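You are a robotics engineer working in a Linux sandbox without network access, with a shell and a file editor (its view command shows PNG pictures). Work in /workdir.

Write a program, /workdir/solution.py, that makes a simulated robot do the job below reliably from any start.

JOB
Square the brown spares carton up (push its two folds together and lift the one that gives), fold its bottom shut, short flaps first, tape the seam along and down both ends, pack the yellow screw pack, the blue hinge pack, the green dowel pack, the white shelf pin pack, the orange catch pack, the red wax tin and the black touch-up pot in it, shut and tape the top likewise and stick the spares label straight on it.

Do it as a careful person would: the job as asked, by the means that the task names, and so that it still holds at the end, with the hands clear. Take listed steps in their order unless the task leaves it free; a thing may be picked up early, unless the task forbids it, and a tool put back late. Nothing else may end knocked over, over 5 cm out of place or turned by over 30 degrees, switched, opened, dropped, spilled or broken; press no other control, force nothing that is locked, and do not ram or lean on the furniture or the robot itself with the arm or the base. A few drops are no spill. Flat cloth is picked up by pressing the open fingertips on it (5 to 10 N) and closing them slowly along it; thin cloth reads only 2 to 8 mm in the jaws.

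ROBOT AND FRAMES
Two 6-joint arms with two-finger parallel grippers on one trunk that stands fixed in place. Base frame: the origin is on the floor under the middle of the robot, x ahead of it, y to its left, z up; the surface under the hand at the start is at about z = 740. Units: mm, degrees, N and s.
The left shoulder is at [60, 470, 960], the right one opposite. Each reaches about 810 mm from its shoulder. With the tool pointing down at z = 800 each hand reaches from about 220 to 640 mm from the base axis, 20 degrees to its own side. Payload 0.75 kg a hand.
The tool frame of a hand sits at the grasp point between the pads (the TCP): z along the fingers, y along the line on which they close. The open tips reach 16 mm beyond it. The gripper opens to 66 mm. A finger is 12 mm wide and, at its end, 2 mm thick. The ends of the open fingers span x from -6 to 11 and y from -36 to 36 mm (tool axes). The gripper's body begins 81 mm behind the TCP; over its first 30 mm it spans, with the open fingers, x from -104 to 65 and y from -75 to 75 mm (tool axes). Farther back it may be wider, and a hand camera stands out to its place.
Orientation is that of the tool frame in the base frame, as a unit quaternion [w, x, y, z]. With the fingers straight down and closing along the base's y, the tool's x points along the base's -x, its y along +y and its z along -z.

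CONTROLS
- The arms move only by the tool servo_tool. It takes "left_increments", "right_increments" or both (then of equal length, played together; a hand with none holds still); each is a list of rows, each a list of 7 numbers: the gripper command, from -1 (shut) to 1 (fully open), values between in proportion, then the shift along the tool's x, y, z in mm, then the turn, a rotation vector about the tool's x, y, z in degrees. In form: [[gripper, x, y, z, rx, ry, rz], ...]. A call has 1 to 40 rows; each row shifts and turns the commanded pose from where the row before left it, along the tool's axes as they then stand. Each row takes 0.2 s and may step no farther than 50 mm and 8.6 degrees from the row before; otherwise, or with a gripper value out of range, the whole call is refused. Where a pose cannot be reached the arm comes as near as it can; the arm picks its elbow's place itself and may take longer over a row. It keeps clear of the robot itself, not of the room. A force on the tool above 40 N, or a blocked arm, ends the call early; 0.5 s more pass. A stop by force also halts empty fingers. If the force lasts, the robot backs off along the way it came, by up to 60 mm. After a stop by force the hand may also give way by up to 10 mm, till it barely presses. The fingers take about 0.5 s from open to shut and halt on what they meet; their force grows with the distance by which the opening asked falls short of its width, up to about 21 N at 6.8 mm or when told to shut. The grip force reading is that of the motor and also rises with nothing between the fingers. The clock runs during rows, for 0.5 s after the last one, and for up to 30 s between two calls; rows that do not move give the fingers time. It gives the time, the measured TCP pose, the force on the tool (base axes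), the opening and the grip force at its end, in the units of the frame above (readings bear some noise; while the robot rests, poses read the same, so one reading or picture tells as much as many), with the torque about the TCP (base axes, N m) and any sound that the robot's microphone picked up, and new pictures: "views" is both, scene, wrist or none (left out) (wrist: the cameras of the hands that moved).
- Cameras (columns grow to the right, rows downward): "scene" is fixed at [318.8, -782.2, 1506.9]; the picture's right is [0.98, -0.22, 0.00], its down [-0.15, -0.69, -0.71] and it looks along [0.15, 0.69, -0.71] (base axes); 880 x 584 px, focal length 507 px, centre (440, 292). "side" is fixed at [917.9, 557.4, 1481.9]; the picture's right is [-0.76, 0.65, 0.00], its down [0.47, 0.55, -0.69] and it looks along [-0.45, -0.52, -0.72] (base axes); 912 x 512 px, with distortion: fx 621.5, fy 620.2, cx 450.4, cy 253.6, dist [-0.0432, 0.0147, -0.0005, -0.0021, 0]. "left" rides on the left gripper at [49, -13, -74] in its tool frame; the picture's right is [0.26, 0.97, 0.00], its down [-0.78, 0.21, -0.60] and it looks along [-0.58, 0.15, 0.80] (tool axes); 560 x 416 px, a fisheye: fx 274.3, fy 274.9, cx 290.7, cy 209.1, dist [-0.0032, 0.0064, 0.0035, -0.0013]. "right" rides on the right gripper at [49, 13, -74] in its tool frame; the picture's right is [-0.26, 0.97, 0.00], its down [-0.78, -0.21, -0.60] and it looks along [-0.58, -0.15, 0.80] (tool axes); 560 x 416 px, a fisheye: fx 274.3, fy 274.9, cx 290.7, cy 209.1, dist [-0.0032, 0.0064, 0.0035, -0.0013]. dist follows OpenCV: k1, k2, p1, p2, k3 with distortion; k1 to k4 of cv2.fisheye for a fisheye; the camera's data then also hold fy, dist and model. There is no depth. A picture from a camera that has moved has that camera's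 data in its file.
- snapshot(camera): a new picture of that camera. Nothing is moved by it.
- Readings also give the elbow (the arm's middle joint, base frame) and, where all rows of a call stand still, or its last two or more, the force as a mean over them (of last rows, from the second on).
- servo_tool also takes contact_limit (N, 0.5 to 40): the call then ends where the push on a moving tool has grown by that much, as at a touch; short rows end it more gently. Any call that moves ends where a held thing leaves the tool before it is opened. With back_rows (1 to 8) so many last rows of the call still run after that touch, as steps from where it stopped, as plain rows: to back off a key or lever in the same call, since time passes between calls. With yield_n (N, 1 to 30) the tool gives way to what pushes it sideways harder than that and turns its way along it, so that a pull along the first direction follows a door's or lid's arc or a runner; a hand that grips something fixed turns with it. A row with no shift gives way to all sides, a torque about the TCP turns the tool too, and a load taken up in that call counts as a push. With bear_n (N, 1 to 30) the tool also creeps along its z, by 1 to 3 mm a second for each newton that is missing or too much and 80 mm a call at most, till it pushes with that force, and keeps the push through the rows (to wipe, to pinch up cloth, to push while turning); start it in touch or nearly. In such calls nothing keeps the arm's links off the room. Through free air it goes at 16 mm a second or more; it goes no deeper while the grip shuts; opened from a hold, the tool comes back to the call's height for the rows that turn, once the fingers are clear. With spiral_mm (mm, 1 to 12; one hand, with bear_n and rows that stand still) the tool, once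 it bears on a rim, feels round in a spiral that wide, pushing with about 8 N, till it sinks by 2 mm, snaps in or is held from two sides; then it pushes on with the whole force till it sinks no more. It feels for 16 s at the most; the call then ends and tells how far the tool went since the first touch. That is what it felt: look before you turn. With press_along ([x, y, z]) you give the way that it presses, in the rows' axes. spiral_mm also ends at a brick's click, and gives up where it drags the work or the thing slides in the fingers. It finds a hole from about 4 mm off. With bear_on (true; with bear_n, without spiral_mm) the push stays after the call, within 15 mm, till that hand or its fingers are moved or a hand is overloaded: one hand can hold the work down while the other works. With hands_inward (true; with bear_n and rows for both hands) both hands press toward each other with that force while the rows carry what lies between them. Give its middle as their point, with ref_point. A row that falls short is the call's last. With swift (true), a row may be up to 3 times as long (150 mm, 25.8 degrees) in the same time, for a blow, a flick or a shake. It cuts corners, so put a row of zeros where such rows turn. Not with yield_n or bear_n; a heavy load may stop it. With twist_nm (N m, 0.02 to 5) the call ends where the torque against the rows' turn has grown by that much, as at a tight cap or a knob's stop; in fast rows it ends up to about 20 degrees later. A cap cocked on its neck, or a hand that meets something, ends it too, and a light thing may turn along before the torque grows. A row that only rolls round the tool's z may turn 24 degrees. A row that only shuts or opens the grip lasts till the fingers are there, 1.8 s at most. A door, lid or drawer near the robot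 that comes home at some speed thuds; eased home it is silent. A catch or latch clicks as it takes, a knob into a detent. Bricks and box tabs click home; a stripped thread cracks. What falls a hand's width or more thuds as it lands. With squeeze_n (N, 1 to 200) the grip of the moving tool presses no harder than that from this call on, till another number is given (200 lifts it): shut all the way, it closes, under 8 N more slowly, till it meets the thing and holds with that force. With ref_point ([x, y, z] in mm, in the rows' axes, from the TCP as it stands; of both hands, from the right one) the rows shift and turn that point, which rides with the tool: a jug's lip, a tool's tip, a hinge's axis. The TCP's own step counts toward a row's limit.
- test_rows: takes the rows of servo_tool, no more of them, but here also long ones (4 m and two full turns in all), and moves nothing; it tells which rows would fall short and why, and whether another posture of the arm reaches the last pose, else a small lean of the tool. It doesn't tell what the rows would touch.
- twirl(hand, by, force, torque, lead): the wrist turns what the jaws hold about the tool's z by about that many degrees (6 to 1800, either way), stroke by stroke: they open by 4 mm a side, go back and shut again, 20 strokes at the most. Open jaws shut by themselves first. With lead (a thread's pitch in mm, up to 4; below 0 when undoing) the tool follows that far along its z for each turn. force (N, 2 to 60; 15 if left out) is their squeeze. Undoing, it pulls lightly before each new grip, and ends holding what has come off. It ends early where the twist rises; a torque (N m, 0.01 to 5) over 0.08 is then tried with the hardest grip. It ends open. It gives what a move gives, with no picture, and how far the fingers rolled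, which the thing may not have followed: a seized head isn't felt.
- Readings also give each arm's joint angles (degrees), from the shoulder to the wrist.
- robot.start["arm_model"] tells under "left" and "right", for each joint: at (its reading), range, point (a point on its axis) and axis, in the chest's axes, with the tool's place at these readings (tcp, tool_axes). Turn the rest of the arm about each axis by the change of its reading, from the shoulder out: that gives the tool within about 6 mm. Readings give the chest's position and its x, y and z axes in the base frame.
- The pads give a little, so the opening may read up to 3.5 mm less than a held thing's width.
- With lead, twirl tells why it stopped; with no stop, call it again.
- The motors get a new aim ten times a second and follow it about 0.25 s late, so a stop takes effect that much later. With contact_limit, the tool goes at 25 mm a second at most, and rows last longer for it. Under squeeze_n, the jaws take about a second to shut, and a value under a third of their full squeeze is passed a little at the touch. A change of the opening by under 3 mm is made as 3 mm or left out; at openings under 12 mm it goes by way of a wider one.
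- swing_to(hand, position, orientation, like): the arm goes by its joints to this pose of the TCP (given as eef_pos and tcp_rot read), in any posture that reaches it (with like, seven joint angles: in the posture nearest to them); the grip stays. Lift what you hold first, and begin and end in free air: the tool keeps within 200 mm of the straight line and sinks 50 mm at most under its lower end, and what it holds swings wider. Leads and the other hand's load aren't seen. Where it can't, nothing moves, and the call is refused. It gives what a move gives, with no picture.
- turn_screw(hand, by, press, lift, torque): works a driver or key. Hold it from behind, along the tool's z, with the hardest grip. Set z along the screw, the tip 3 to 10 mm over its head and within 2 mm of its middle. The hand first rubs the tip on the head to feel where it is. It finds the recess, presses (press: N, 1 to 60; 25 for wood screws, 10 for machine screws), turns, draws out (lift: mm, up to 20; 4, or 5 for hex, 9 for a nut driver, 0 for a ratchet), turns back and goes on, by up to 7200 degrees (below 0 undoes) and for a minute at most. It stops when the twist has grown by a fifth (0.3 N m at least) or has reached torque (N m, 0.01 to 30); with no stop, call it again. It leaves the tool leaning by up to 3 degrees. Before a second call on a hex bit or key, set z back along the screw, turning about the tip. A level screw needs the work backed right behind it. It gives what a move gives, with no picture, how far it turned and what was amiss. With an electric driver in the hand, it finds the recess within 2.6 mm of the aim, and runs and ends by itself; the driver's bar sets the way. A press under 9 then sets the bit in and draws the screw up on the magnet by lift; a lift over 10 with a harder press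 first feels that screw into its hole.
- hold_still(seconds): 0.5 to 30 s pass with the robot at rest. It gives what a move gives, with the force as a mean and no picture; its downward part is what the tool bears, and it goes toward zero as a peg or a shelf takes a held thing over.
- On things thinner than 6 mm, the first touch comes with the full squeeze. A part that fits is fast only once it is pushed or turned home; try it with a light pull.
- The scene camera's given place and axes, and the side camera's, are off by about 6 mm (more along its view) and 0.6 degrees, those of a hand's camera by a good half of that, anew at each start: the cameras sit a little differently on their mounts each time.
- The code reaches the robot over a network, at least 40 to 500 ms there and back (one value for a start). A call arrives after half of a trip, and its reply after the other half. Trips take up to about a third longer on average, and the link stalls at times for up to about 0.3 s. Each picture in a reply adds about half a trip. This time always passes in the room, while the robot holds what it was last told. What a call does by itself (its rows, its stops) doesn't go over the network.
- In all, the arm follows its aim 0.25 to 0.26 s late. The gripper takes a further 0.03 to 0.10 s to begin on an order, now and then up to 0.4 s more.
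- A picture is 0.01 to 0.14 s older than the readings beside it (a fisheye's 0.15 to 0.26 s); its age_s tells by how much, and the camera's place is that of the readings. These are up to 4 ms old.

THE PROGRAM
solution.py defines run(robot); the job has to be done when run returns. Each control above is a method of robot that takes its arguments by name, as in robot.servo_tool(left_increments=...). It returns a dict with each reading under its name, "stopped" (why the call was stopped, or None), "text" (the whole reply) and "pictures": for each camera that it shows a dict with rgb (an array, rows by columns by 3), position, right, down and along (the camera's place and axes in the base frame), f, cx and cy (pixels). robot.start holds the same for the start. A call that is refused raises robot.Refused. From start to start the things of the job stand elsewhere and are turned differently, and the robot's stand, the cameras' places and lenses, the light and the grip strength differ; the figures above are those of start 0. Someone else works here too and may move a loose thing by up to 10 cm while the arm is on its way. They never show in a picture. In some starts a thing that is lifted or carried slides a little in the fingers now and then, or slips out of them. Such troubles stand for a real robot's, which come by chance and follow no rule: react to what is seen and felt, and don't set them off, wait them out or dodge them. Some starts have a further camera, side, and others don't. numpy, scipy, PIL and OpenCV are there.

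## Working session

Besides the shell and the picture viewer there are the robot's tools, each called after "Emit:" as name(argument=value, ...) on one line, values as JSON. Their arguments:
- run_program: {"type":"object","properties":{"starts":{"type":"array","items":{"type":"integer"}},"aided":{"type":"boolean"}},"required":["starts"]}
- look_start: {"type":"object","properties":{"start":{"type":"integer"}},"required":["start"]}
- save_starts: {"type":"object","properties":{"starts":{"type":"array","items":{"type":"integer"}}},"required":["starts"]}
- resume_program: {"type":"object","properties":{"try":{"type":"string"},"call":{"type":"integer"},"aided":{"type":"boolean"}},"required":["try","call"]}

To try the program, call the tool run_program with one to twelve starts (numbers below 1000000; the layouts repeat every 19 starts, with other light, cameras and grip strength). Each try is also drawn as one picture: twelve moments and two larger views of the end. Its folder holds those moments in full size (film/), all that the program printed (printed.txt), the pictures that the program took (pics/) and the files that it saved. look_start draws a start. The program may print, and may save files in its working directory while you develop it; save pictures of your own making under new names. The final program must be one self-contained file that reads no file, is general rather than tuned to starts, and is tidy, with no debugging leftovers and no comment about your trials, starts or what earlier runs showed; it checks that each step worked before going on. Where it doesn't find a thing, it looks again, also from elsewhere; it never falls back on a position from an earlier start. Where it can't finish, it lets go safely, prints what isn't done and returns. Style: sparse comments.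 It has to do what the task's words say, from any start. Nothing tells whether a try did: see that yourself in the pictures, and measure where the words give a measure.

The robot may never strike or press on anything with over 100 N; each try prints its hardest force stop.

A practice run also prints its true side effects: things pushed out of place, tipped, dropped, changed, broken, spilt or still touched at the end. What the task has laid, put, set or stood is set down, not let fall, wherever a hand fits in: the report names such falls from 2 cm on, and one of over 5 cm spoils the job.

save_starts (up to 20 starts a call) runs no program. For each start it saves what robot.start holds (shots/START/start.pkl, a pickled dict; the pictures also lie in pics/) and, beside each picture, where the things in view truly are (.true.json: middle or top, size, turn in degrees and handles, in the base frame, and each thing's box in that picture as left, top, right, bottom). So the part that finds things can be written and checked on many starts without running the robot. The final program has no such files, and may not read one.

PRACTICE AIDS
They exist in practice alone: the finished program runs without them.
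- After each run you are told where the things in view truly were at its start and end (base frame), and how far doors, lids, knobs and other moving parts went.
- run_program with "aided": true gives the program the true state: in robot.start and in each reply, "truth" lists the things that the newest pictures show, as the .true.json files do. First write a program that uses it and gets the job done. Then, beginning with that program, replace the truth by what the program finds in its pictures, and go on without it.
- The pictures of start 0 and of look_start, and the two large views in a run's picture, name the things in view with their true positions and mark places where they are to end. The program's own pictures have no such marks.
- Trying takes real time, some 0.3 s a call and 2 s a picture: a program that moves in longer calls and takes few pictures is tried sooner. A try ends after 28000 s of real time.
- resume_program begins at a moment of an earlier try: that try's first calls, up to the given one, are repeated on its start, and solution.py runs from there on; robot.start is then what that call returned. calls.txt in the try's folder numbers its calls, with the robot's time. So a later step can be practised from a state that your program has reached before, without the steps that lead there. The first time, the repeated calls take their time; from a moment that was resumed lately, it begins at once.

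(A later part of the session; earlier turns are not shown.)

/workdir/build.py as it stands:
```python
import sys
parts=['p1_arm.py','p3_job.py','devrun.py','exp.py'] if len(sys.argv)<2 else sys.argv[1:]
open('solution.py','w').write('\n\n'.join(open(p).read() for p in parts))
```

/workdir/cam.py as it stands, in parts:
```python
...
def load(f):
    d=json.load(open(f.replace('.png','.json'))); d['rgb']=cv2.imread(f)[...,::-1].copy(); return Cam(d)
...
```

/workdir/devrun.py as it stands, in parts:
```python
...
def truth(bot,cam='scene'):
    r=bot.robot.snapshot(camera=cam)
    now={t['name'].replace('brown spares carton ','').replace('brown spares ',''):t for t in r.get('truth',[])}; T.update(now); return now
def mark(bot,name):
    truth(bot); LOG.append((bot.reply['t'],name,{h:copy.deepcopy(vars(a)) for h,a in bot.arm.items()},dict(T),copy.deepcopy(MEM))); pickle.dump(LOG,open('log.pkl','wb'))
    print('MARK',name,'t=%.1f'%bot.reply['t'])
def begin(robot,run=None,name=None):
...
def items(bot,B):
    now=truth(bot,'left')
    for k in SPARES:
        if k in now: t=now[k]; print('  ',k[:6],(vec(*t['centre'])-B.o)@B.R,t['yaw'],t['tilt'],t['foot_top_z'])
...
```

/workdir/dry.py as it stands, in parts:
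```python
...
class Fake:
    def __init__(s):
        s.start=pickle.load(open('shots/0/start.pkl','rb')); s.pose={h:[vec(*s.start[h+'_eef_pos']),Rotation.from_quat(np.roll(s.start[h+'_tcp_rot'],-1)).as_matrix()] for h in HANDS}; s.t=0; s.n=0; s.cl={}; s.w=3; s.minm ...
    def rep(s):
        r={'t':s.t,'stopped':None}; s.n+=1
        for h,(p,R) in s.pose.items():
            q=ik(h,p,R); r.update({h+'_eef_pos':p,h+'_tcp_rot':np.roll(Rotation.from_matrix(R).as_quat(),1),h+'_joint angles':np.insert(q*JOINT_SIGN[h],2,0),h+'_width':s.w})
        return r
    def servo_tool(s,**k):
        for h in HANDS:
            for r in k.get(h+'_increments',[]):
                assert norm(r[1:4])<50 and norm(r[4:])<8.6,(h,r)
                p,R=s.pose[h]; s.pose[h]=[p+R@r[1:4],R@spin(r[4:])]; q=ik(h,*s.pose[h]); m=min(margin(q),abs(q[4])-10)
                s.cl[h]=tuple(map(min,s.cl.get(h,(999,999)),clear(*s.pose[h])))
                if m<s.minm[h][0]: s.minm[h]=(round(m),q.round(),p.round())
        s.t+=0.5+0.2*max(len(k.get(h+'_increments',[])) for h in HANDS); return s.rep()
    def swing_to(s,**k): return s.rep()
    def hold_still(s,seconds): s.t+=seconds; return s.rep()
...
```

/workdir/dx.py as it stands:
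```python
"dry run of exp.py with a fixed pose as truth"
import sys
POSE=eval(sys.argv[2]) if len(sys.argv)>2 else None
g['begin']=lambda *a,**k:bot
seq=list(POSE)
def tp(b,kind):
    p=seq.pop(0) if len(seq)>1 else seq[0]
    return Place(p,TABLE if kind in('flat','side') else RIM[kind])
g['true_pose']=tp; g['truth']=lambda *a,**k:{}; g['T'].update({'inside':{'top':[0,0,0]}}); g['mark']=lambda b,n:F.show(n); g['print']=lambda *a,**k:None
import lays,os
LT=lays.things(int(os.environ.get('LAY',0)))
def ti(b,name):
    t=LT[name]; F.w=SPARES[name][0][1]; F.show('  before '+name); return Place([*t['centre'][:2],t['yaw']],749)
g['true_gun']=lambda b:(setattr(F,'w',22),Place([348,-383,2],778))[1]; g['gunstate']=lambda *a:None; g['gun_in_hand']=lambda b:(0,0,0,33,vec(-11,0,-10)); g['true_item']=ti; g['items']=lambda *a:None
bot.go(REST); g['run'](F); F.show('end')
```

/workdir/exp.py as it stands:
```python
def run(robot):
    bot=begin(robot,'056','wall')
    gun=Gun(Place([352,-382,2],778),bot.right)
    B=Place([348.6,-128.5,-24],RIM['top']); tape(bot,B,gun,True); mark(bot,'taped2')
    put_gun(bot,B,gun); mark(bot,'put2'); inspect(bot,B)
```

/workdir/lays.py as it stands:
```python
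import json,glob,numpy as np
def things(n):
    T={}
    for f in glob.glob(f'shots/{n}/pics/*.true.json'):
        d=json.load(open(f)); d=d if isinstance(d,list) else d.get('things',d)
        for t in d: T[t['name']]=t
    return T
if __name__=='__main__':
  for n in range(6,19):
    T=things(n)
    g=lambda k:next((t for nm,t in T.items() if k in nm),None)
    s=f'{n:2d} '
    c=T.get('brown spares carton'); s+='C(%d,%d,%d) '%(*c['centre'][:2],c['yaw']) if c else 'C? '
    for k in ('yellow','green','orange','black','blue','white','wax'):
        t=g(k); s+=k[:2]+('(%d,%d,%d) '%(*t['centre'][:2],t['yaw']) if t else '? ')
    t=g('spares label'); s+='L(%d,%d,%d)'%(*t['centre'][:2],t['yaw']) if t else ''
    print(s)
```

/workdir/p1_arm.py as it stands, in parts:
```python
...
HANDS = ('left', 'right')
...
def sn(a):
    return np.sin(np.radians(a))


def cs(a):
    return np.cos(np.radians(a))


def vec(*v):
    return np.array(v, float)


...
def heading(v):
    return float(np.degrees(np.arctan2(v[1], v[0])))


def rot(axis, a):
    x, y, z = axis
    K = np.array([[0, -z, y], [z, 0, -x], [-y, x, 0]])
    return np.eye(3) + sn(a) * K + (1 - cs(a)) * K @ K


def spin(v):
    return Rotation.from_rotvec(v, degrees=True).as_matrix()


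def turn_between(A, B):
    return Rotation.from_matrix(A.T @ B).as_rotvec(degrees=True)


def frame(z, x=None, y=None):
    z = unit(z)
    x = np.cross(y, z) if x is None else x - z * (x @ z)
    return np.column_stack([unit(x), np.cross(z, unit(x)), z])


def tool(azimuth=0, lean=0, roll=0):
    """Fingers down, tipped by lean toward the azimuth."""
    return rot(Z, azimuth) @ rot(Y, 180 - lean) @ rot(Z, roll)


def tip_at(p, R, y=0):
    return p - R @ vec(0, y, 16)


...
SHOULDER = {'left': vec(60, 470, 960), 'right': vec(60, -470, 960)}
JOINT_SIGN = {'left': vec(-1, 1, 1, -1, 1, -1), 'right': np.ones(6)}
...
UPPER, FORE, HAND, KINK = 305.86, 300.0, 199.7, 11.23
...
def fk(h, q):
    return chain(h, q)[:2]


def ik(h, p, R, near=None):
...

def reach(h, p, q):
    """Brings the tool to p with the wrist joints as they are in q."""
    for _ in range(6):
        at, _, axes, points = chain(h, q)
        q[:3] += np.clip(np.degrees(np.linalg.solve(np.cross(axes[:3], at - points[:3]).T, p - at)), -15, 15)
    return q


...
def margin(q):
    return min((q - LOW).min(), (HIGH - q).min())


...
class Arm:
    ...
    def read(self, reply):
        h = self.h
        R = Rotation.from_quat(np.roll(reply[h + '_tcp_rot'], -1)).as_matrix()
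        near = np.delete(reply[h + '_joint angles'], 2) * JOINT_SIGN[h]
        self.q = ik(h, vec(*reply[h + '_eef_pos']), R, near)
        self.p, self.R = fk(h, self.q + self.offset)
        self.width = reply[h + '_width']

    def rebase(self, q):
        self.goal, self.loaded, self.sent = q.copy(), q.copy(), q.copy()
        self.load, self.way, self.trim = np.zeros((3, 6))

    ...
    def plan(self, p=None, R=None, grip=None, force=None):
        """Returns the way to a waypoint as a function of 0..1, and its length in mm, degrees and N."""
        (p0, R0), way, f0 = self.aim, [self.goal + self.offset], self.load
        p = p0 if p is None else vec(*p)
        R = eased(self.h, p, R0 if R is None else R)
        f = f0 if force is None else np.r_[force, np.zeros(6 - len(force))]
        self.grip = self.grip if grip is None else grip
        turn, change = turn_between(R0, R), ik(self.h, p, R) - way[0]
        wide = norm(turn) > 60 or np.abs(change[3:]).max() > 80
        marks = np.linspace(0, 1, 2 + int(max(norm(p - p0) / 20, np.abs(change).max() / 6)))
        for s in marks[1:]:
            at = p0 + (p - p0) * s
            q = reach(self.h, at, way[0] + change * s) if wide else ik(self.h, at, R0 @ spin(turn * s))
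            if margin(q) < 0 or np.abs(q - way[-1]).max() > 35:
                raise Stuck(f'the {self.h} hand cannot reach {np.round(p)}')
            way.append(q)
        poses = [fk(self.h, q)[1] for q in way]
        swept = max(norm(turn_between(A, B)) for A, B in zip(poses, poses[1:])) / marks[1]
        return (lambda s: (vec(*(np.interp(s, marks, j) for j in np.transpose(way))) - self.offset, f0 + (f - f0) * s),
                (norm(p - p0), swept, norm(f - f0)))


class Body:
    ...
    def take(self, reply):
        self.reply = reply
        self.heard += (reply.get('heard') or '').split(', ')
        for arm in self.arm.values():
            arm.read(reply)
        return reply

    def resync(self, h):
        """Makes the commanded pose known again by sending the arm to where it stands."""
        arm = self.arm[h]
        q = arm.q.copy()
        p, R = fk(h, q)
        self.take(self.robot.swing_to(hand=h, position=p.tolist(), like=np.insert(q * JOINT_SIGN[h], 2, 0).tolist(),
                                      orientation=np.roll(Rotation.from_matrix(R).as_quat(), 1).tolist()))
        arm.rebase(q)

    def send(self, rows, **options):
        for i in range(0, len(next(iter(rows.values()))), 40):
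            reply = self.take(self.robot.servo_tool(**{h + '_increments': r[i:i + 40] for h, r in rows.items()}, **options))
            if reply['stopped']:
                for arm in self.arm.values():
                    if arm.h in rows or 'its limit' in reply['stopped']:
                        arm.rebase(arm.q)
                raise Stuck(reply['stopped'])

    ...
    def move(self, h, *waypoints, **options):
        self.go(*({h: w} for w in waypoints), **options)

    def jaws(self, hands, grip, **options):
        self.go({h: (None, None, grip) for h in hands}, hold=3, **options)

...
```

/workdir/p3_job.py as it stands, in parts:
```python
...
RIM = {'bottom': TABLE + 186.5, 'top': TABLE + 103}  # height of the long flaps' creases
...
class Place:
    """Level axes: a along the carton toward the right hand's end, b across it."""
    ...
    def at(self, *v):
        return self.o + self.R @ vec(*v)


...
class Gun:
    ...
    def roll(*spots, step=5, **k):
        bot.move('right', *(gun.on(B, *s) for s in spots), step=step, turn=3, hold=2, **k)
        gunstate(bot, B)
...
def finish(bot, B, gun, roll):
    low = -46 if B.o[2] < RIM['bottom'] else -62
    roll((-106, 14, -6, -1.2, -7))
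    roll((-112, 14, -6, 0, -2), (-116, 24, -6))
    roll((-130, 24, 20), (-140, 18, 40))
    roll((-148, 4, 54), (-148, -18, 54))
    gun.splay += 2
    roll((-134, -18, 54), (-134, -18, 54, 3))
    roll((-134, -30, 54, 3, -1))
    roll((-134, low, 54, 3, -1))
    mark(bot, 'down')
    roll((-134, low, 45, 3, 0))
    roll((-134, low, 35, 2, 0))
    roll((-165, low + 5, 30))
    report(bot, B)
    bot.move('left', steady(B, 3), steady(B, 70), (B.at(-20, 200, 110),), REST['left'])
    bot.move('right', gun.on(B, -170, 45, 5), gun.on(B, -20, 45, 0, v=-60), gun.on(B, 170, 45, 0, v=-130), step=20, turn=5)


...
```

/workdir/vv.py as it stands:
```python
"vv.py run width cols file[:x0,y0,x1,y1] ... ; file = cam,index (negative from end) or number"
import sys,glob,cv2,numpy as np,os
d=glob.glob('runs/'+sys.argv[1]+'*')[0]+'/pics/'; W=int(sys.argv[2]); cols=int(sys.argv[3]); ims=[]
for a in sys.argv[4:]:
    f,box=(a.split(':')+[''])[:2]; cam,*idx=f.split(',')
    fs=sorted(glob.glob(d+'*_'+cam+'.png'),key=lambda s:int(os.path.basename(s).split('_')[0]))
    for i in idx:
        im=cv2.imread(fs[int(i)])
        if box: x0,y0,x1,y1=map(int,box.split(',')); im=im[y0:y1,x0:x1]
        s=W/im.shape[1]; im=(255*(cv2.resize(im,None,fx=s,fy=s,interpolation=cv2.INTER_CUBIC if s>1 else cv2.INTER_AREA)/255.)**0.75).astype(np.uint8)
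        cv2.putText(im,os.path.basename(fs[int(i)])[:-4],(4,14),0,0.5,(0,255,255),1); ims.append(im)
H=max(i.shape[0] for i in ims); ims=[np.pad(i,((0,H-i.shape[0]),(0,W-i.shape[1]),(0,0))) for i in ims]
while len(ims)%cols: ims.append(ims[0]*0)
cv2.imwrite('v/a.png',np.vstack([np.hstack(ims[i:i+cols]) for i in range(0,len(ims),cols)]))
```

View /workdir/v/a.png

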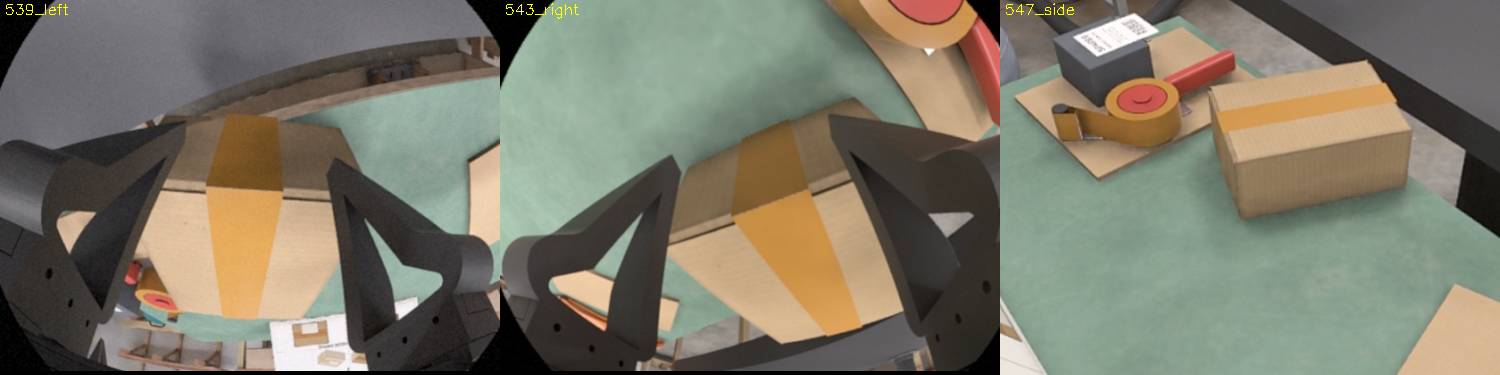

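```bash
cd /workdir; python vv.py 058 700 2 side,-1:500,80,620,200 side,-1:210,50,350,170; python - <<'E'
import lays
for n in (0,3,7):
  T=lays.things(n)
  for k,t in T.items():
    if 'label' in k or 'feeder' in k: print(n,t)
E
```

```text
0 {'name': 'spares label', 'centre': [436.0, -502.0, 824.0], 'size': [76.0, 114.0, 0.0], 'yaw': -90.0, 'tilt': 0, 'foot_top_z': [823.0, 825.0]}
3 {'name': 'spares label', 'centre': [447.0, -498.0, 824.0], 'size': [76.0, 114.0, 0.0], 'yaw': -84.0, 'tilt': 0, 'foot_top_z': [823.0, 825.0]}
7 {'name': 'spares label', 'centre': [561.0, -480.0, 824.0], 'size': [76.0, 114.0, 0.0], 'yaw': -88.0, 'tilt': 0, 'foot_top_z': [823.0, 825.0]}
```

View /workdir/v/a.png

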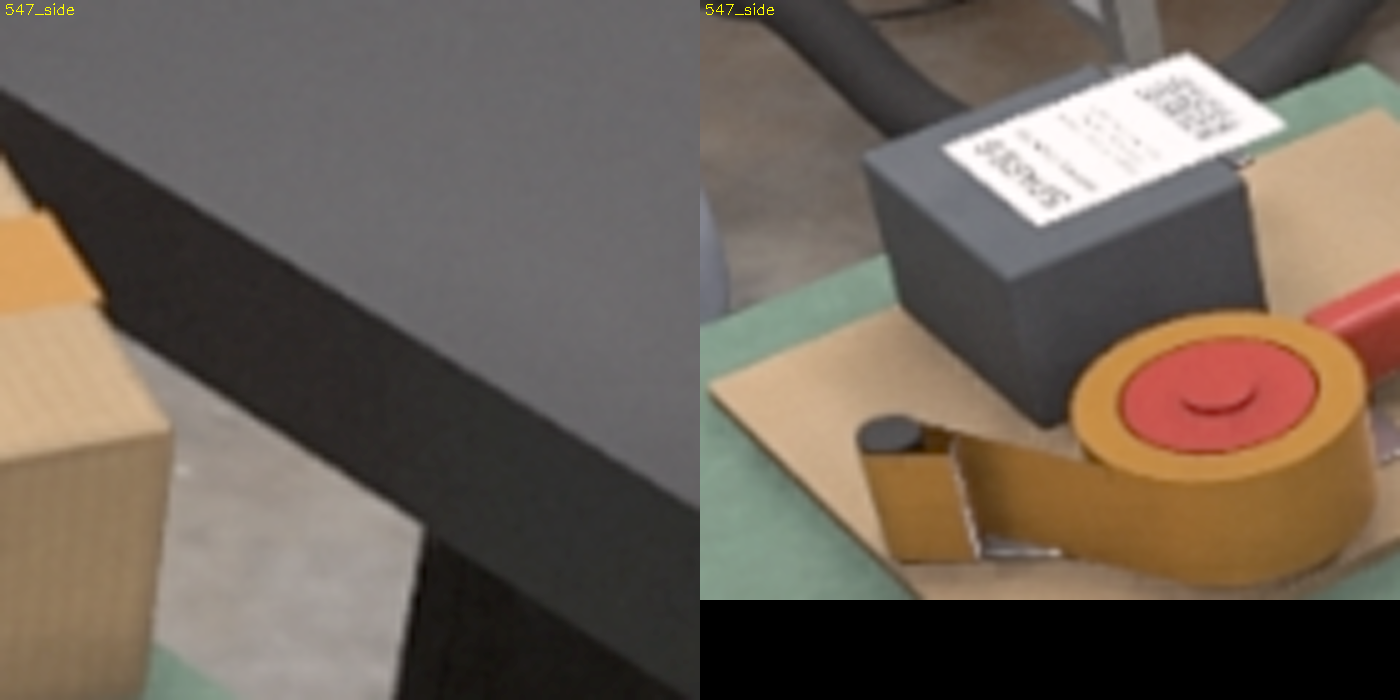

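```bash
cd /workdir; python - <<'E'
import cv2,numpy as np
a=cv2.imread('start0/pics/000_scene.png'); s=cv2.imread('runs/058_start0/pics/546_scene.png') if False else None
import glob
s=cv2.imread(sorted(glob.glob('runs/058_start0/pics/*_scene.png'))[-1])
c=cv2.resize(s[100:350,540:790],(750,750),interpolation=cv2.INTER_CUBIC)
a=cv2.resize(a,(1130,750),interpolation=cv2.INTER_CUBIC)
cv2.imwrite('v/a.png',np.hstack([a,c]))
E
```

```text
(no output)
```

View /workdir/v/a.png

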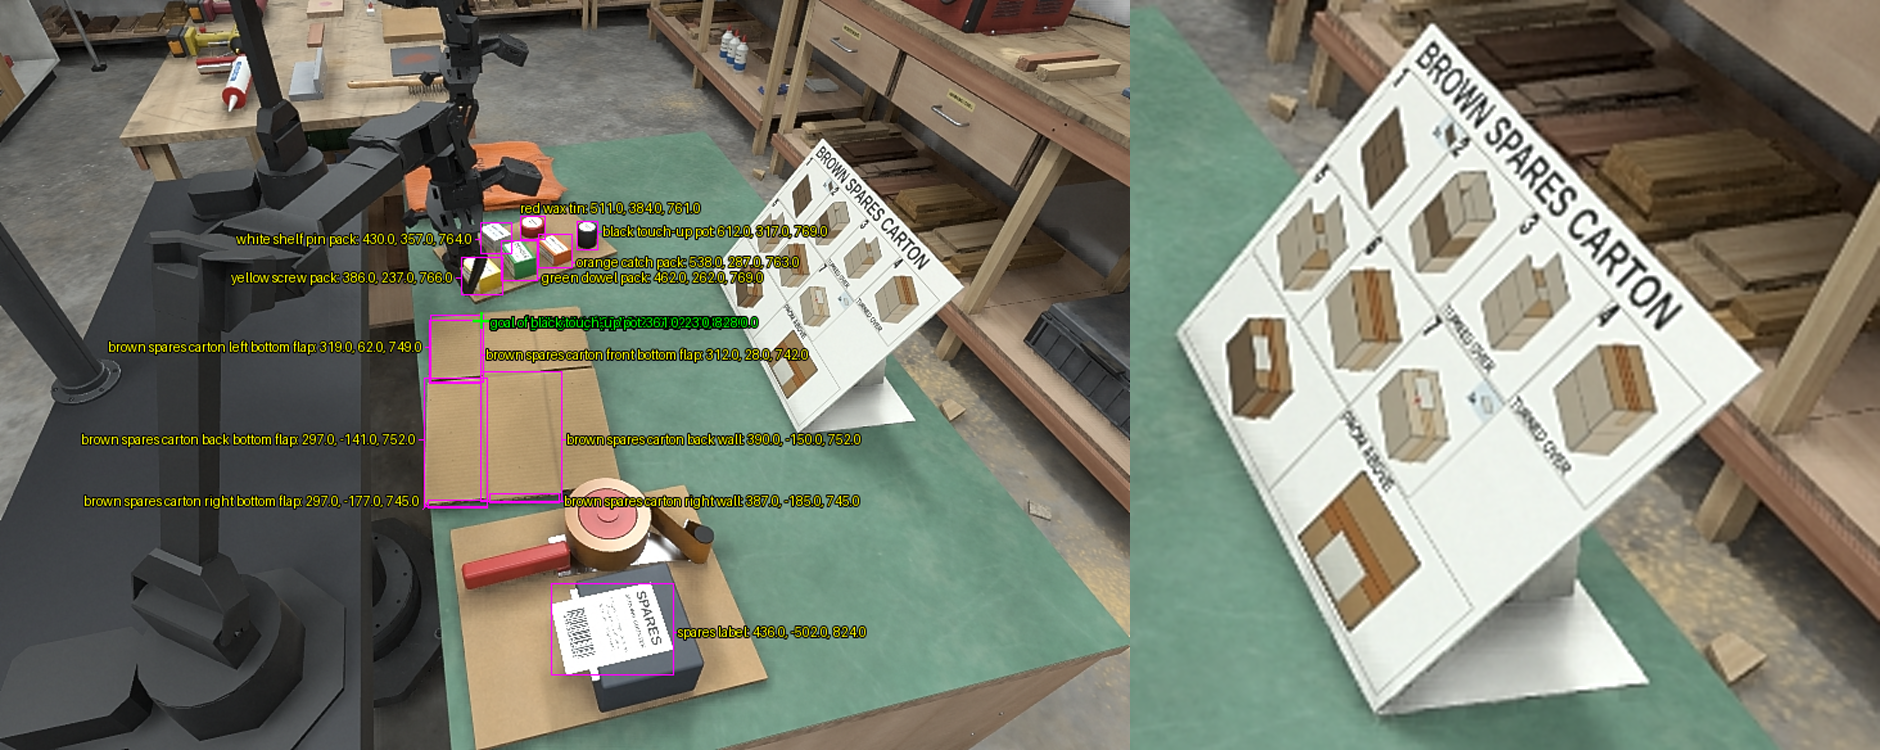

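```bash
cd /workdir; cat > t1.py <<'E'
exec(open('p1_arm.py').read())
np.set_printoptions(precision=0,suppress=True,linewidth=200)
def R_(az,pitch,s): 
    z=rot(Z,az)@vec(cs(pitch),0,-sn(pitch)); return frame(z,x=s*rot(Z,az)[:,1])
for p in [(374,-473),(393,-502),(400,-545),(518,-480)]:
  for az in (-10,0,10):
    for pitch in (20,30,40):
      R=R_(az,pitch,1); q=ik('right',tip_at(vec(*p,824),R),R); q2=ik('right',tip_at(vec(*p,824),R),R_(az,pitch,-1))
      if az==0 or pitch==30: print(p,az,pitch,q,round(q2[5]))
for az,p in ((-24,(325,-73)),(-29,(330,-67)),(156,(408,-110))):
  for pitch in (25,35):
    R=R_(az,pitch,1); print(az,pitch,ik('right',tip_at(vec(*p,850),R),R),ik('right',tip_at(vec(*p,850),R),R_(az,pitch,-1))[5])
E
python t1.py
```

```text
(374, -473) -10 30 [  13.   16.  165. -158.   61.  -89.] 91
(374, -473) 0 20 [ -2.  33. 167. 179.  90. -91.] 89
(374, -473) 0 30 [ -1.  16. 166. 179.  63. -90.] 90
(374, -473) 0 40 [ -1.   4. 163. 179.  37. -90.] 90
(374, -473) 10 30 [-15.  16. 165. 155.  61. -91.] 89
(393, -502) -10 30 [   0.   16.  162. -170.   58.  -90.] 90
(393, -502) 0 20 [-14.  30. 163. 167.  83. -93.] 87
(393, -502) 0 30 [-12.  16. 162. 167.  58. -90.] 90
(393, -502) 0 40 [-11.   6. 158. 166.  35. -85.] 95
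(393, -502) 10 30 [-23.  16. 160. 145.  57. -87.] 93
(400, -545) -10 30 [-15.  16. 160. 175.  56. -90.] 90
(400, -545) 0 20 [-29.  29. 159. 152.  77. -94.] 86
(400, -545) 0 30 [-26.  17. 158. 152.  55. -87.] 93
(400, -545) 0 40 [-23.   8. 155. 148.  35. -78.] 102
(400, -545) 10 30 [-35.  17. 154. 132.  54. -83.] 97
(518, -480) -10 30 [   5.   23.  137. -160.   41.  -98.] 82
(518, -480) 0 20 [ -2.  29. 140. 178.  59. -90.] 90
(518, -480) 0 30 [ -2.  23. 138. 177.  40. -89.] 91
(518, -480) 0 40 [ -2.  18. 133. 176.  22. -87.] 93
(518, -480) 10 30 [ -9.  23. 136. 155.  41. -80.] 100
-24 25 [  80.   45.   85.  -62.   84. -139.] 41.11550387015541
-24 35 [  78.   40.   86.  -55.   78. -144.] 36.20801742391852
-29 25 [  79.   48.   77.  -60.   89. -141.] 39.172845642690135
-29 35 [  77.   44.   79.  -53.   83. -145.] 35.36719506939421
156 25 [ 28.  71.  31.  54. 117. -30.] 150.3648934523488
156 35 [ 29.  63.  41.  44. 110. -34.] 146.0372327476753
```

```bash
cd /workdir; python - <<'E'
s=open('p1_arm.py').read()
a=s.index("def ik("); b=s.index("def reach(")
s=s[:a]+'''def ik(h, p, R, flipped=False):
    w = p - HAND * R[:, 2] - SHOULDER[h]
    c = (w @ w - UPPER ** 2 - FORE ** 2) / (2 * UPPER * FORE)
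    e = np.arccos(np.clip(c, -1, 1))
    upper = np.arctan2(np.hypot(*w[:2]), w[2]) - np.arctan2(FORE * np.sin(e), UPPER + FORE * np.cos(e))
    M = (rot(Z, heading(w)) @ rot(Y, np.degrees(upper + e))).T @ R
    s = -1 if flipped else 1
    return vec(heading(w), np.degrees(upper) - KINK, np.degrees(e) + KINK,
               heading(s * M[:, 2]), s * np.degrees(np.arccos(np.clip(M[2, 2], -1, 1))), heading(s * vec(-M[2, 0], M[2, 1])))


'''+s[b:]
s=s.replace('''        near = np.delete(reply[h + '_joint angles'], 2) * JOINT_SIGN[h]
        self.q = ik(h, vec(*reply[h + '_eef_pos']), R, near)
''','''        self.q = ik(h, vec(*reply[h + '_eef_pos']), R, reply[h + '_joint angles'][5] < 0)
''')
s=s.replace('''        turn, change = turn_between(R0, R), ik(self.h, p, R) - way[0]
''','''        flipped = self.goal[4] < 0
        turn, change = turn_between(R0, R), ik(self.h, p, R, flipped) - way[0]
''').replace("ik(self.h, at, R0 @ spin(turn * s))","ik(self.h, at, R0 @ spin(turn * s), flipped)")
a=s.index("    def resync("); b=s.index("    def send(")
s=s[:a]+'''    def swing(self, h, q):
        """Goes by the joints to these readings, which also makes the commanded pose known."""
        p, R = fk(h, q)
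        self.take(self.robot.swing_to(hand=h, position=p.tolist(), like=np.insert(q * JOINT_SIGN[h], 2, 0).tolist(),
                                      orientation=np.roll(Rotation.from_matrix(R).as_quat(), 1).tolist()))
        self.arm[h].rebase(q)

    def resync(self, h):
        self.swing(h, self.arm[h].q)

'''+s[b:]
open('p1_arm.py','w').write(s)
s=open('p3_job.py').read()
s=s.replace("    gun.splay += 2\n","").replace("roll((-148, 4, 54), (-148, -18, 54))","roll((-150, 4, 54), (-154, -24, 54))")
open('p3_job.py','w').write(s)
s=open('dry.py').read()
s=s.replace("q=ik(h,p,R); r.update","q=ik(h,p,R,s.fl[h]); r.update").replace("q=ik(h,*s.pose[h]); m=min(margin(q),abs(q[4])-10)","q=ik(h,*s.pose[h],s.fl[h]); m=min(margin(q),abs(q[4])-10)").replace("s.t=0; s.n=0;","s.t=0; s.n=0; s.fl={h:False for h in HANDS};")
s=s.replace("    def swing_to(s,**k): return s.rep()","    def swing_to(s,hand,position,orientation,like): s.pose[hand]=[vec(*position),Rotation.from_quat(np.roll(orientation,-1)).as_matrix()]; s.fl[hand]=like[5]<0; return s.rep()")
open('dry.py','w').write(s)
open('exp.py','w').write('''def lab(bot,cams=('scene',)):
    for c in cams: now=truth(bot,c); t=now.get('spares label'); print('   ',c,t and {k:v for k,v in t.items() if k not in('name','box')})
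    print('   tip',bot.right.p+16*bot.right.R[:,2],'w',bot.right.width,[h for h in bot.heard if h]); bot.heard=[]
def run(robot):
    bot=begin(robot,'058','put2')
    L=Place([436,-502,0],824)
    bot.move('right',(L.at(-20,0,110),tool(0,5),1)); lab(bot,['right'])
    def pinch(P,x,z=0,grip=-1,pitch=30):
        R=frame(P.a*cs(pitch)-Z*sn(pitch),x=-P.b); return tip_at(P.at(x,0,z),R),R,grip
    bot.move('right',(L.at(-20,0,220),None,0))
    bot.swing('right',ik('right',*pinch(L,-40,170)[:2],True)-bot.right.offset)
    bot.move('right',pinch(L,-75,40,0),pinch(L,-75,6,0),step=15,settle=2); lab(bot,['right','side'])
    bot.move('right',pinch(L,-44,0,0),step=6,settle=2); lab(bot,['right','side']); mark(bot,'at')
    bot.jaws(['right'],-1); lab(bot,['right','side','scene'])
    bot.move('right',pinch(L,-46,10),step=4); lab(bot,['right','side','scene'])
    bot.move('right',pinch(L,-50,40),step=5); lab(bot,['right','side','scene'])
    bot.move('right',pinch(L,-50,100),step=10); lab(bot,['right','side','scene']); mark(bot,'label')
''')
E
python build.py; python dry.py dx.py "[[349,-128,-24]]" 2>&1 | tail -3; grep -n " 1127.3 s" runs/058_start0/calls.txt
```

```text
at t14 n8 ('l' 42 -25 -1 96 0 84 -22) ('r' 5 -15 -31 152 -92 -15 -5) plat/table (262, 359) (54, 62)
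label t20 n12 ('r' 12 -13 -21 160 -31 -22 -67) plat/table (62, 62)
end t20 n12 plat/table
472:472 1127.3 s servo_tool
```

```bash
cd /workdir; python - <<'E'
s=open('exp.py').read()
s=s.replace("bot.move('right',(L.at(-20,0,220),None,0))","bot.move('right',(L.at(-75,0,95),tool(0,15,90),0))").replace("pinch(L,-40,170)","pinch(L,-75,65)").replace("pinch(L,-75,40,0),pinch(L,-75,6,0)","pinch(L,-75,6,0)").replace("pinch(L,-50,100)","pinch(L,-50,65)")
open('exp.py','w').write(s)
E
python build.py; python dry.py dx.py "[[349,-128,-24]]" 2>&1 | tail -3
```

```text
at t14 n8 ('l' 42 -25 -1 96 0 84 -22) ('r' 9 -16 -1 169 -18 -49 -86) plat/table (262, 359) (54, 62)
label t20 n12 ('r' 14 -13 -1 164 -16 -44 -85) plat/table (62, 62)
end t20 n12 plat/table
```

Emit:
resume_program(try="runs/058_start0", call=483, aided=true)

```text
start 0: the program ran to its end; ended at 1195 s after 33 calls; force stops 0; side effects: sp label is still touched; picture: runs/059_start0/film.png
truly, at the start (base frame, mm): brown spares carton middle [405.0, 20.0, 742.0], turned -95.0 degrees; yellow screw pack middle [386.0, 237.0, 766.0], turned -67.0 degrees; brown spares carton inside top [361.0, 23.0, 828.0], turned -95.0 degrees; blue hinge pack middle [354.0, 331.0, 762.0], turned -74.0 degrees; green dowel pack middle [462.0, 262.0, 769.0], turned -76.0 degrees; white shelf pin pack middle [430.0, 357.0, 764.0], turned -65.0 degrees; orange catch pack middle [538.0, 287.0, 763.0], turned -69.0 degrees; red wax tin middle [511.0, 384.0, 761.0], turned -71.0 degrees; black touch-up pot middle [612.0, 317.0, 769.0], turned -71.0 degrees; spares label middle [436.0, -502.0, 824.0], turned -90.0 degrees; brown spares carton back bottom flap middle [297.0, -141.0, 752.0], turned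 to 0.0 degrees (shut 90.0, open 0.0); brown spares carton back wall middle [390.0, -150.0, 752.0], turned to 178.0 degrees (shut 90.0, open 0.0); brown spares carton front bottom flap middle [312.0, 28.0, 742.0], turned to 0.0 degrees (shut 90.0, open 0.0); brown spares carton right bottom flap middle [297.0, -177.0, 745.0], turned to -0.0 degrees (shut 90.0, open 0.0); brown spares carton left bottom flap middle [319.0, 62.0, 749.0], turned to 0.0 degrees (shut 90.0, open 0.0); brown spares carton right wall middle [387.0, -185.0, 745.0], turned to 2.0 degrees (shut 90.0, open 0.0)
truly, at the end (base frame, mm): brown spares carton middle [384.0, -49.0, 792.0], turned -24.0 degrees; spares label middle [419.0, -505.0, 860.0], turned -90.0 degrees; label feeder middle [462.0, -502.0, 786.0], turned -89.0 degrees; tape gun board middle [440.0, -432.0, 744.0], turned -90.0 degrees; red carton tape gun middle [449.0, -360.0, 778.0], turned 2.0 degrees; brown spares carton back wall middle [314.0, -208.0, 792.0], turned to 90.1 degrees (shut 90.0, open 0.0); brown spares carton back top flap middle [332.0, -168.0, 843.0], turned to 90.2 degrees (shut 90.0, open 0.0); spares board middle [484.0, 322.0, 744.0], turned -72.0 degrees; brown spares carton right top flap middle [421.0, -160.0, 839.0], turned to 90.0 degrees (shut 90.0, open 0.0); brown spares carton right wall middle [461.0, -178.0, 792.0], turned to 89.9 degrees (shut 90.0, open 0.0); brown spares carton back bottom flap middle [332.0, -168.0, 742.0], turned to 90.0 degrees (shut 90.0, open 0.0); brown spares carton front top flap middle [367.0, -88.0, 843.0], turned to 90.3 degrees (shut 90.0, open 0.0); brown spares carton left top flap middle [277.0, -97.0, 839.0], turned to 90.0 degrees (shut 90.0, open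 0.0); orange work shirt middle [423.0, 630.0, 751.0], its own corners (two of the hem, then the upper outer ends) [[580.0, 676.0, 748.0], [580.0, 584.0, 750.0], [478.0, 530.0, 750.0], [478.0, 731.0, 750.0]], the middle of its top edge [606.0, 630.0, 742.0], 29% lying open; brown spares carton front bottom flap middle [367.0, -88.0, 742.0], turned to 90.0 degrees (shut 90.0, open 0.0); brown spares carton left bottom flap middle [277.0, -97.0, 745.0], turned to 89.7 degrees (shut 90.0, open 0.0)
truly, parts that move: brown spares carton back bottom flap turns from 90 (shut) to 0 (open) degrees: 0 at the start, 0 to 90 on the way, 90 at the end; brown spares carton back wall turns from 90 (shut) to 0 (open) degrees: 178 at the start, 90.1 to 178 on the way, 90.1 at the end; brown spares carton front bottom flap turns from 90 (shut) to 0 (open) degrees: 0 at the start, 0 to 90 on the way, 90 at the end; brown spares carton right bottom flap turns from 90 (shut) to 0 (open) degrees: -0 at the start, -0 to -0 on the way, -0 at the end; brown spares carton left bottom flap turns from 90 (shut) to 0 (open) degrees: 0 at the start, 0 to 89.7 on the way, 89.7 at the end; brown spares carton right wall turns from 90 (shut) to 0 (open) degrees: 2 at the start, 2 to 89.9 on the way, 89.9 at the end; brown spares carton left top flap turns from 90 (shut) to 0 (open) degrees: 90 at the start, 90 to 90.1 on the way, 90 at the end; brown spares carton front top flap turns from 90 (shut) to 0 (open) degrees: 90.3 at the start, 90.3 to 90.3 on the way, 90.3 at the end
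    right {'centre': [436.0, -502.0, 824.0], 'size': [76.0, 114.0, 0.0], 'yaw': -90.0, 'tilt': 0, 'foot_top_z': [823.0, 825.0]}
   tip [ 196.6 -336.9 1034.6] w 65.8 []
    right {'centre': [436.0, -502.0, 824.0], 'size': [76.0, 114.0, 0.0], 'yaw': -90.0, 'tilt': 0, 'foot_top_z': [823.0, 825.0]}
    side {'centre': [436.0, -502.0, 824.0], 'size': [76.0, 114.0, 0.0], 'yaw': -90.0, 'tilt': 0, 'foot_top_z': [823.0, 825.0]}
   tip [ 363.4 -500.5  831.3] w 32.8 []
    right {'centre': [436.0, -502.0, 824.0], 'size': [76.0, 114.0, 0.0], 'yaw': -90.0, 'tilt': 0, 'foot_top_z': [823.0, 825.0]}
    side {'centre': [436.0, -502.0, 824.0], 'size': [76.0, 114.0, 0.0], 'yaw': -90.0, 'tilt': 0, 'foot_top_z': [823.0, 825.0]}
   tip [ 392.3 -500.9  823.4] w 32.8 []
MARK at t=1177.2
    right {'centre': [436.0, -502.0, 826.0], 'size': [76.0, 114.0, 0.0], 'yaw': -90.0, 'tilt': 0, 'foot_top_z': [824.0, 828.0]}
    side {'centre': [436.0, -502.0, 826.0], 'size': [76.0, 114.0, 0.0], 'yaw': -90.0, 'tilt': 0, 'foot_top_z': [824.0, 828.0]}
    scene {'centre': [436.0, -502.0, 826.0], 'size': [76.0, 114.0, 0.0], 'yaw': -90.0, 'tilt': 0, 'foot_top_z': [824.0, 828.0]}
   tip [ 392.8 -501.   824.2] w 4.6 []
    right {'centre': [432.0, -502.0, 841.0], 'size': [76.0, 114.0, 0.0], 'yaw': -89.0, 'tilt': 28, 'foot_top_z': [824.0, 858.0]}
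    side {'centre': [432.0, -502.0, 841.0], 'size': [76.0, 114.0, 0.0], 'yaw': -89.0, 'tilt': 28, 'foot_top_z': [824.0, 858.0]}
    scene {'centre': [432.0, -502.0, 841.0], 'size': [76.0, 114.0, 0.0], 'yaw': -89.0, 'tilt': 28, 'foot_top_z': [824.0, 858.0]}
   tip [ 393.5 -501.7  836.8] w 0.2 []
    right {'centre': [426.0, -504.0, 847.0], 'size': [76.0, 114.0, 0.0], 'yaw': -89.0, 'tilt': 24, 'foot_top_z': [824.0, 871.0]}
    side {'centre': [426.0, -504.0, 847.0], 'size': [76.0, 114.0, 0.0], 'yaw': -90.0, 'tilt': 24, 'foot_top_z': [824.0, 871.0]}
    scene {'centre': [426.0, -504.0, 847.0], 'size': [76.0, 114.0, 0.0], 'yaw': -90.0, 'tilt': 24, 'foot_top_z': [824.0, 871.0]}
   tip [ 386.7 -502.9  865. ] w 0.2 []
    right {'centre': [418.0, -505.0, 860.0], 'size': [76.0, 114.0, 0.0], 'yaw': -90.0, 'tilt': 42, 'foot_top_z': [824.0, 896.0]}
    side {'centre': [418.0, -505.0, 860.0], 'size': [76.0, 114.0, 0.0], 'yaw': -90.0, 'tilt': 42, 'foot_top_z': [824.0, 896.0]}
    scene {'centre': [419.0, -505.0, 860.0], 'size': [76.0, 114.0, 0.0], 'yaw': -90.0, 'tilt': 42, 'foot_top_z': [824.0, 896.0]}
   tip [ 386.7 -503.4  890.3] w 0.2 []
MARK label t=1192.2
```

```bash
cd /workdir; tail -14 runs/058_start0/calls.txt; cat runs/059_start0/printed.txt | cut -c1-200 | head -50
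```

```text
470 1121.8 s servo_tool
471 1123.7 s servo_tool
472 1127.3 s servo_tool
473 1127.7 s snapshot
474 1132.4 s servo_tool
475 1132.9 s snapshot
476 1135.6 s servo_tool
477 1139.1 s servo_tool
478 1142.8 s servo_tool
479 1143.2 s snapshot
480 1145.4 s servo_tool
481 1152.0 s servo_tool
482 1152.4 s snapshot
483 1152.9 s snapshot
    right {'centre': [436.0, -502.0, 824.0], 'size': [76.0, 114.0, 0.0], 'yaw': -90.0, 'tilt': 0, 'foot_top_z': [823.0, 825.0]}
   tip [ 196.6 -336.9 1034.6] w 65.8 []
    right {'centre': [436.0, -502.0, 824.0], 'size': [76.0, 114.0, 0.0], 'yaw': -90.0, 'tilt': 0, 'foot_top_z': [823.0, 825.0]}
    side {'centre': [436.0, -502.0, 824.0], 'size': [76.0, 114.0, 0.0], 'yaw': -90.0, 'tilt': 0, 'foot_top_z': [823.0, 825.0]}
   tip [ 363.4 -500.5  831.3] w 32.8 []
    right {'centre': [436.0, -502.0, 824.0], 'size': [76.0, 114.0, 0.0], 'yaw': -90.0, 'tilt': 0, 'foot_top_z': [823.0, 825.0]}
    side {'centre': [436.0, -502.0, 824.0], 'size': [76.0, 114.0, 0.0], 'yaw': -90.0, 'tilt': 0, 'foot_top_z': [823.0, 825.0]}
   tip [ 392.3 -500.9  823.4] w 32.8 []
MARK at t=1177.2
    right {'centre': [436.0, -502.0, 826.0], 'size': [76.0, 114.0, 0.0], 'yaw': -90.0, 'tilt': 0, 'foot_top_z': [824.0, 828.0]}
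    side {'centre': [436.0, -502.0, 826.0], 'size': [76.0, 114.0, 0.0], 'yaw': -90.0, 'tilt': 0, 'foot_top_z': [824.0, 828.0]}
    scene {'centre': [436.0, -502.0, 826.0], 'size': [76.0, 114.0, 0.0], 'yaw': -90.0, 'tilt': 0, 'foot_top_z': [824.0, 828.0]}
   tip [ 392.8 -501.   824.2] w 4.6 []
    right {'centre': [432.0, -502.0, 841.0], 'size': [76.0, 114.0, 0.0], 'yaw': -89.0, 'tilt': 28, 'foot_top_z': [824.0, 858.0]}
    side {'centre': [432.0, -502.0, 841.0], 'size': [76.0, 114.0, 0.0], 'yaw': -89.0, 'tilt': 28, 'foot_top_z': [824.0, 858.0]}
    scene {'centre': [432.0, -502.0, 841.0], 'size': [76.0, 114.0, 0.0], 'yaw': -89.0, 'tilt': 28, 'foot_top_z': [824.0, 858.0]}
   tip [ 393.5 -501.7  836.8] w 0.2 []
    right {'centre': [426.0, -504.0, 847.0], 'size': [76.0, 114.0, 0.0], 'yaw': -89.0, 'tilt': 24, 'foot_top_z': [824.0, 871.0]}
    side {'centre': [426.0, -504.0, 847.0], 'size': [76.0, 114.0, 0.0], 'yaw': -90.0, 'tilt': 24, 'foot_top_z': [824.0, 871.0]}
    scene {'centre': [426.0, -504.0, 847.0], 'size': [76.0, 114.0, 0.0], 'yaw': -90.0, 'tilt': 24, 'foot_top_z': [824.0, 871.0]}
   tip [ 386.7 -502.9  865. ] w 0.2 []
    right {'centre': [418.0, -505.0, 860.0], 'size': [76.0, 114.0, 0.0], 'yaw': -90.0, 'tilt': 42, 'foot_top_z': [824.0, 896.0]}
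    side {'centre': [418.0, -505.0, 860.0], 'size': [76.0, 114.0, 0.0], 'yaw': -90.0, 'tilt': 42, 'foot_top_z': [824.0, 896.0]}
    scene {'centre': [419.0, -505.0, 860.0], 'size': [76.0, 114.0, 0.0], 'yaw': -90.0, 'tilt': 42, 'foot_top_z': [824.0, 896.0]}
   tip [ 386.7 -503.4  890.3] w 0.2 []
MARK label t=1192.2
```

```bash
cd /workdir; cat > mk.py <<'E'
"mk.py RUN: call numbers of the marks"
import sys,glob,pickle
d=glob.glob('runs/'+sys.argv[1]+'*')[0]; C=[l.split() for l in open(d+'/calls.txt') if l[0].isdigit()]
print(d,[(l[1],next((c[0] for c in C if abs(float(c[1])-l[0])<0.06),None)) for l in pickle.load(open(d+'/log.pkl','rb'))][-int(sys.argv[2]) if len(sys.argv)>2 else -8:])
E
python mk.py 059; python vv.py 059 380 5 right,-6,-5,-4,-3,-1 scene,-5,-4,-3,-2:330,330,600,560 side,-1:150,0,400,210
```

```text
runs/059_start0 [('wall', '417'), ('half', '433'), ('end', '440'), ('down', '455'), ('taped2', '466'), ('put2', '472'), ('at', '496'), ('label', '512')]
```

View /workdir/v/a.png

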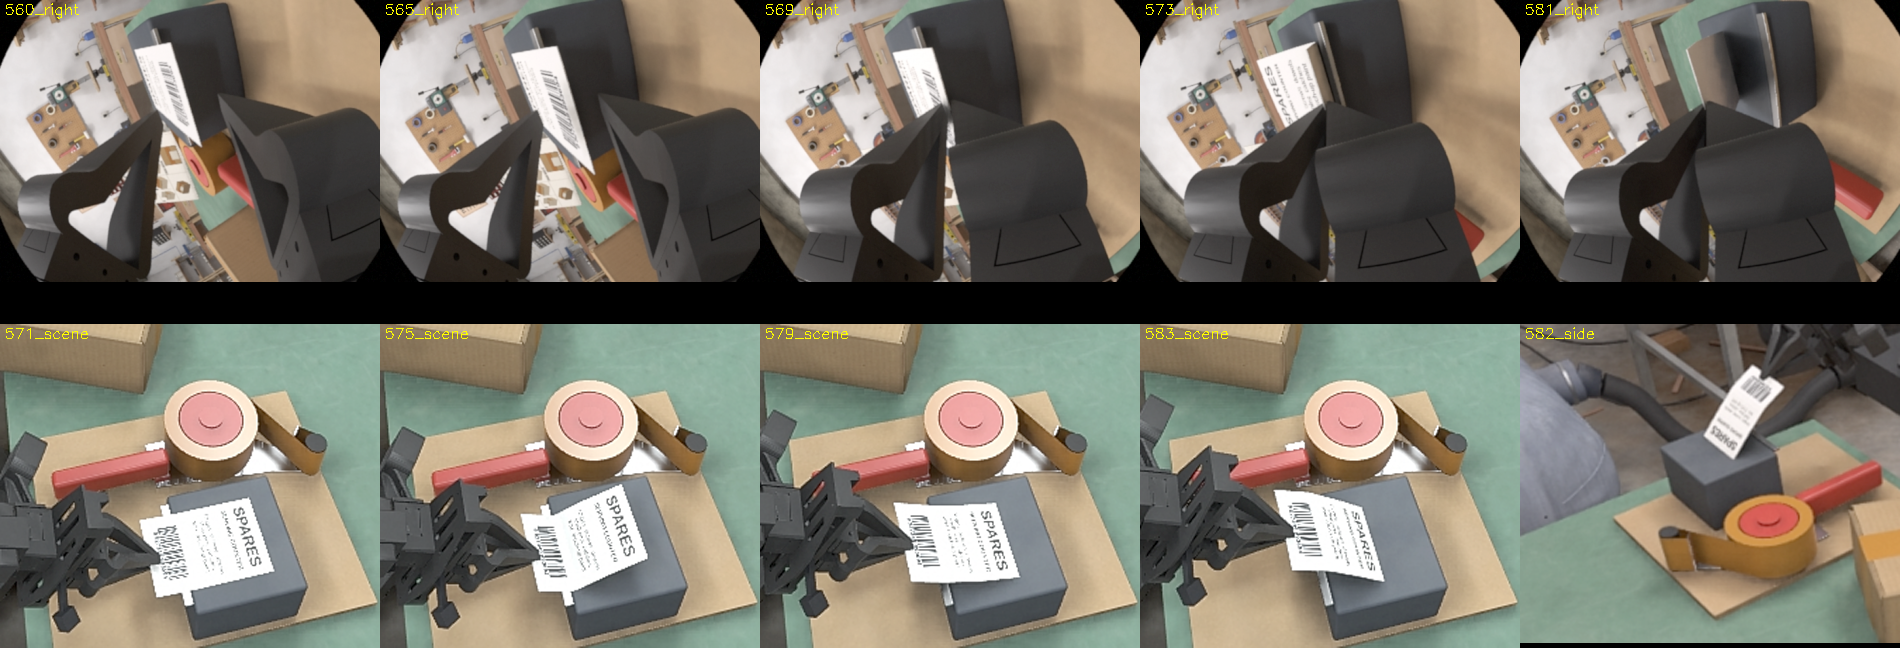

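```bash
cd /workdir; cat > exp.py <<'E'
def lab(bot,B,cams=('scene','left')):
    t=None
    for c in cams: t=truth(bot,c).get('spares label',t)
    print('  ',t and ((vec(*t['centre'])-B.o)@B.R,t['yaw']-B.yaw,t['tilt'],vec(*t['foot_top_z'])-B.o[2]),'tip',(bot.right.p+16*bot.right.R[:,2]-B.o)@B.R,'w',bot.right.width,[h for h in bot.heard if h]); bot.heard=[]
def run(robot):
    bot=begin(robot,'059','label')
    L=Place([436,-502,0],824); B=Place([348.6,-128.5,-24],RIM['top']); P=Place([*B.at(0,40,0)[:2],B.yaw],B.o[2]+2)
    def pinch(P,x,z=0,grip=-1,pitch=30,y=0):
        R=frame(P.a*cs(pitch)-Z*sn(pitch),x=-P.b); return tip_at(P.at(x,y,z),R),R,grip
    bot.move('left',(P.at(0,190,110),tool(B.yaw-90,30),-1))
    bot.move('right',pinch(L,-50,100,y=20),pinch(L,-50,120,y=120),pinch(P,-30,110,y=-200),pinch(P,-30,110),step=15,settle=1); lab(bot,P); mark(bot,'over')
    for x,z in ((-15,95),(-15,85),(-15,75),(-22,60),(-30,45),(-38,28),(-43,12),(-44,6)):
        bot.move('right',pinch(P,x,z),step=5,settle=1); lab(bot,P)
    mark(bot,'laid_label')
E
python build.py; sed -i 's/^bot.go(REST); /bot.go(REST); exec(os.environ.get("PRE","")); /' dx.py; PRE="R=frame(vec(cs(30),0,-sn(30)),x=-Y); bot.swing('right',ik('right',vec(373,-503,898),R,True))" python dry.py dx.py "[[349,-128,-24]]" 2>&1 | tail -3
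```

```text
over t16 n5 ('l' 36 -35 34 62 -30 77 85) ('r' 10 -5 -22 160 -12 -20 -81) plat/table (253, 253) (101, 147)
laid_label t30 n17 ('r' 19 77 31 85 121 -86 -153) plat/table (25, 89)
end t30 n17 plat/table
```

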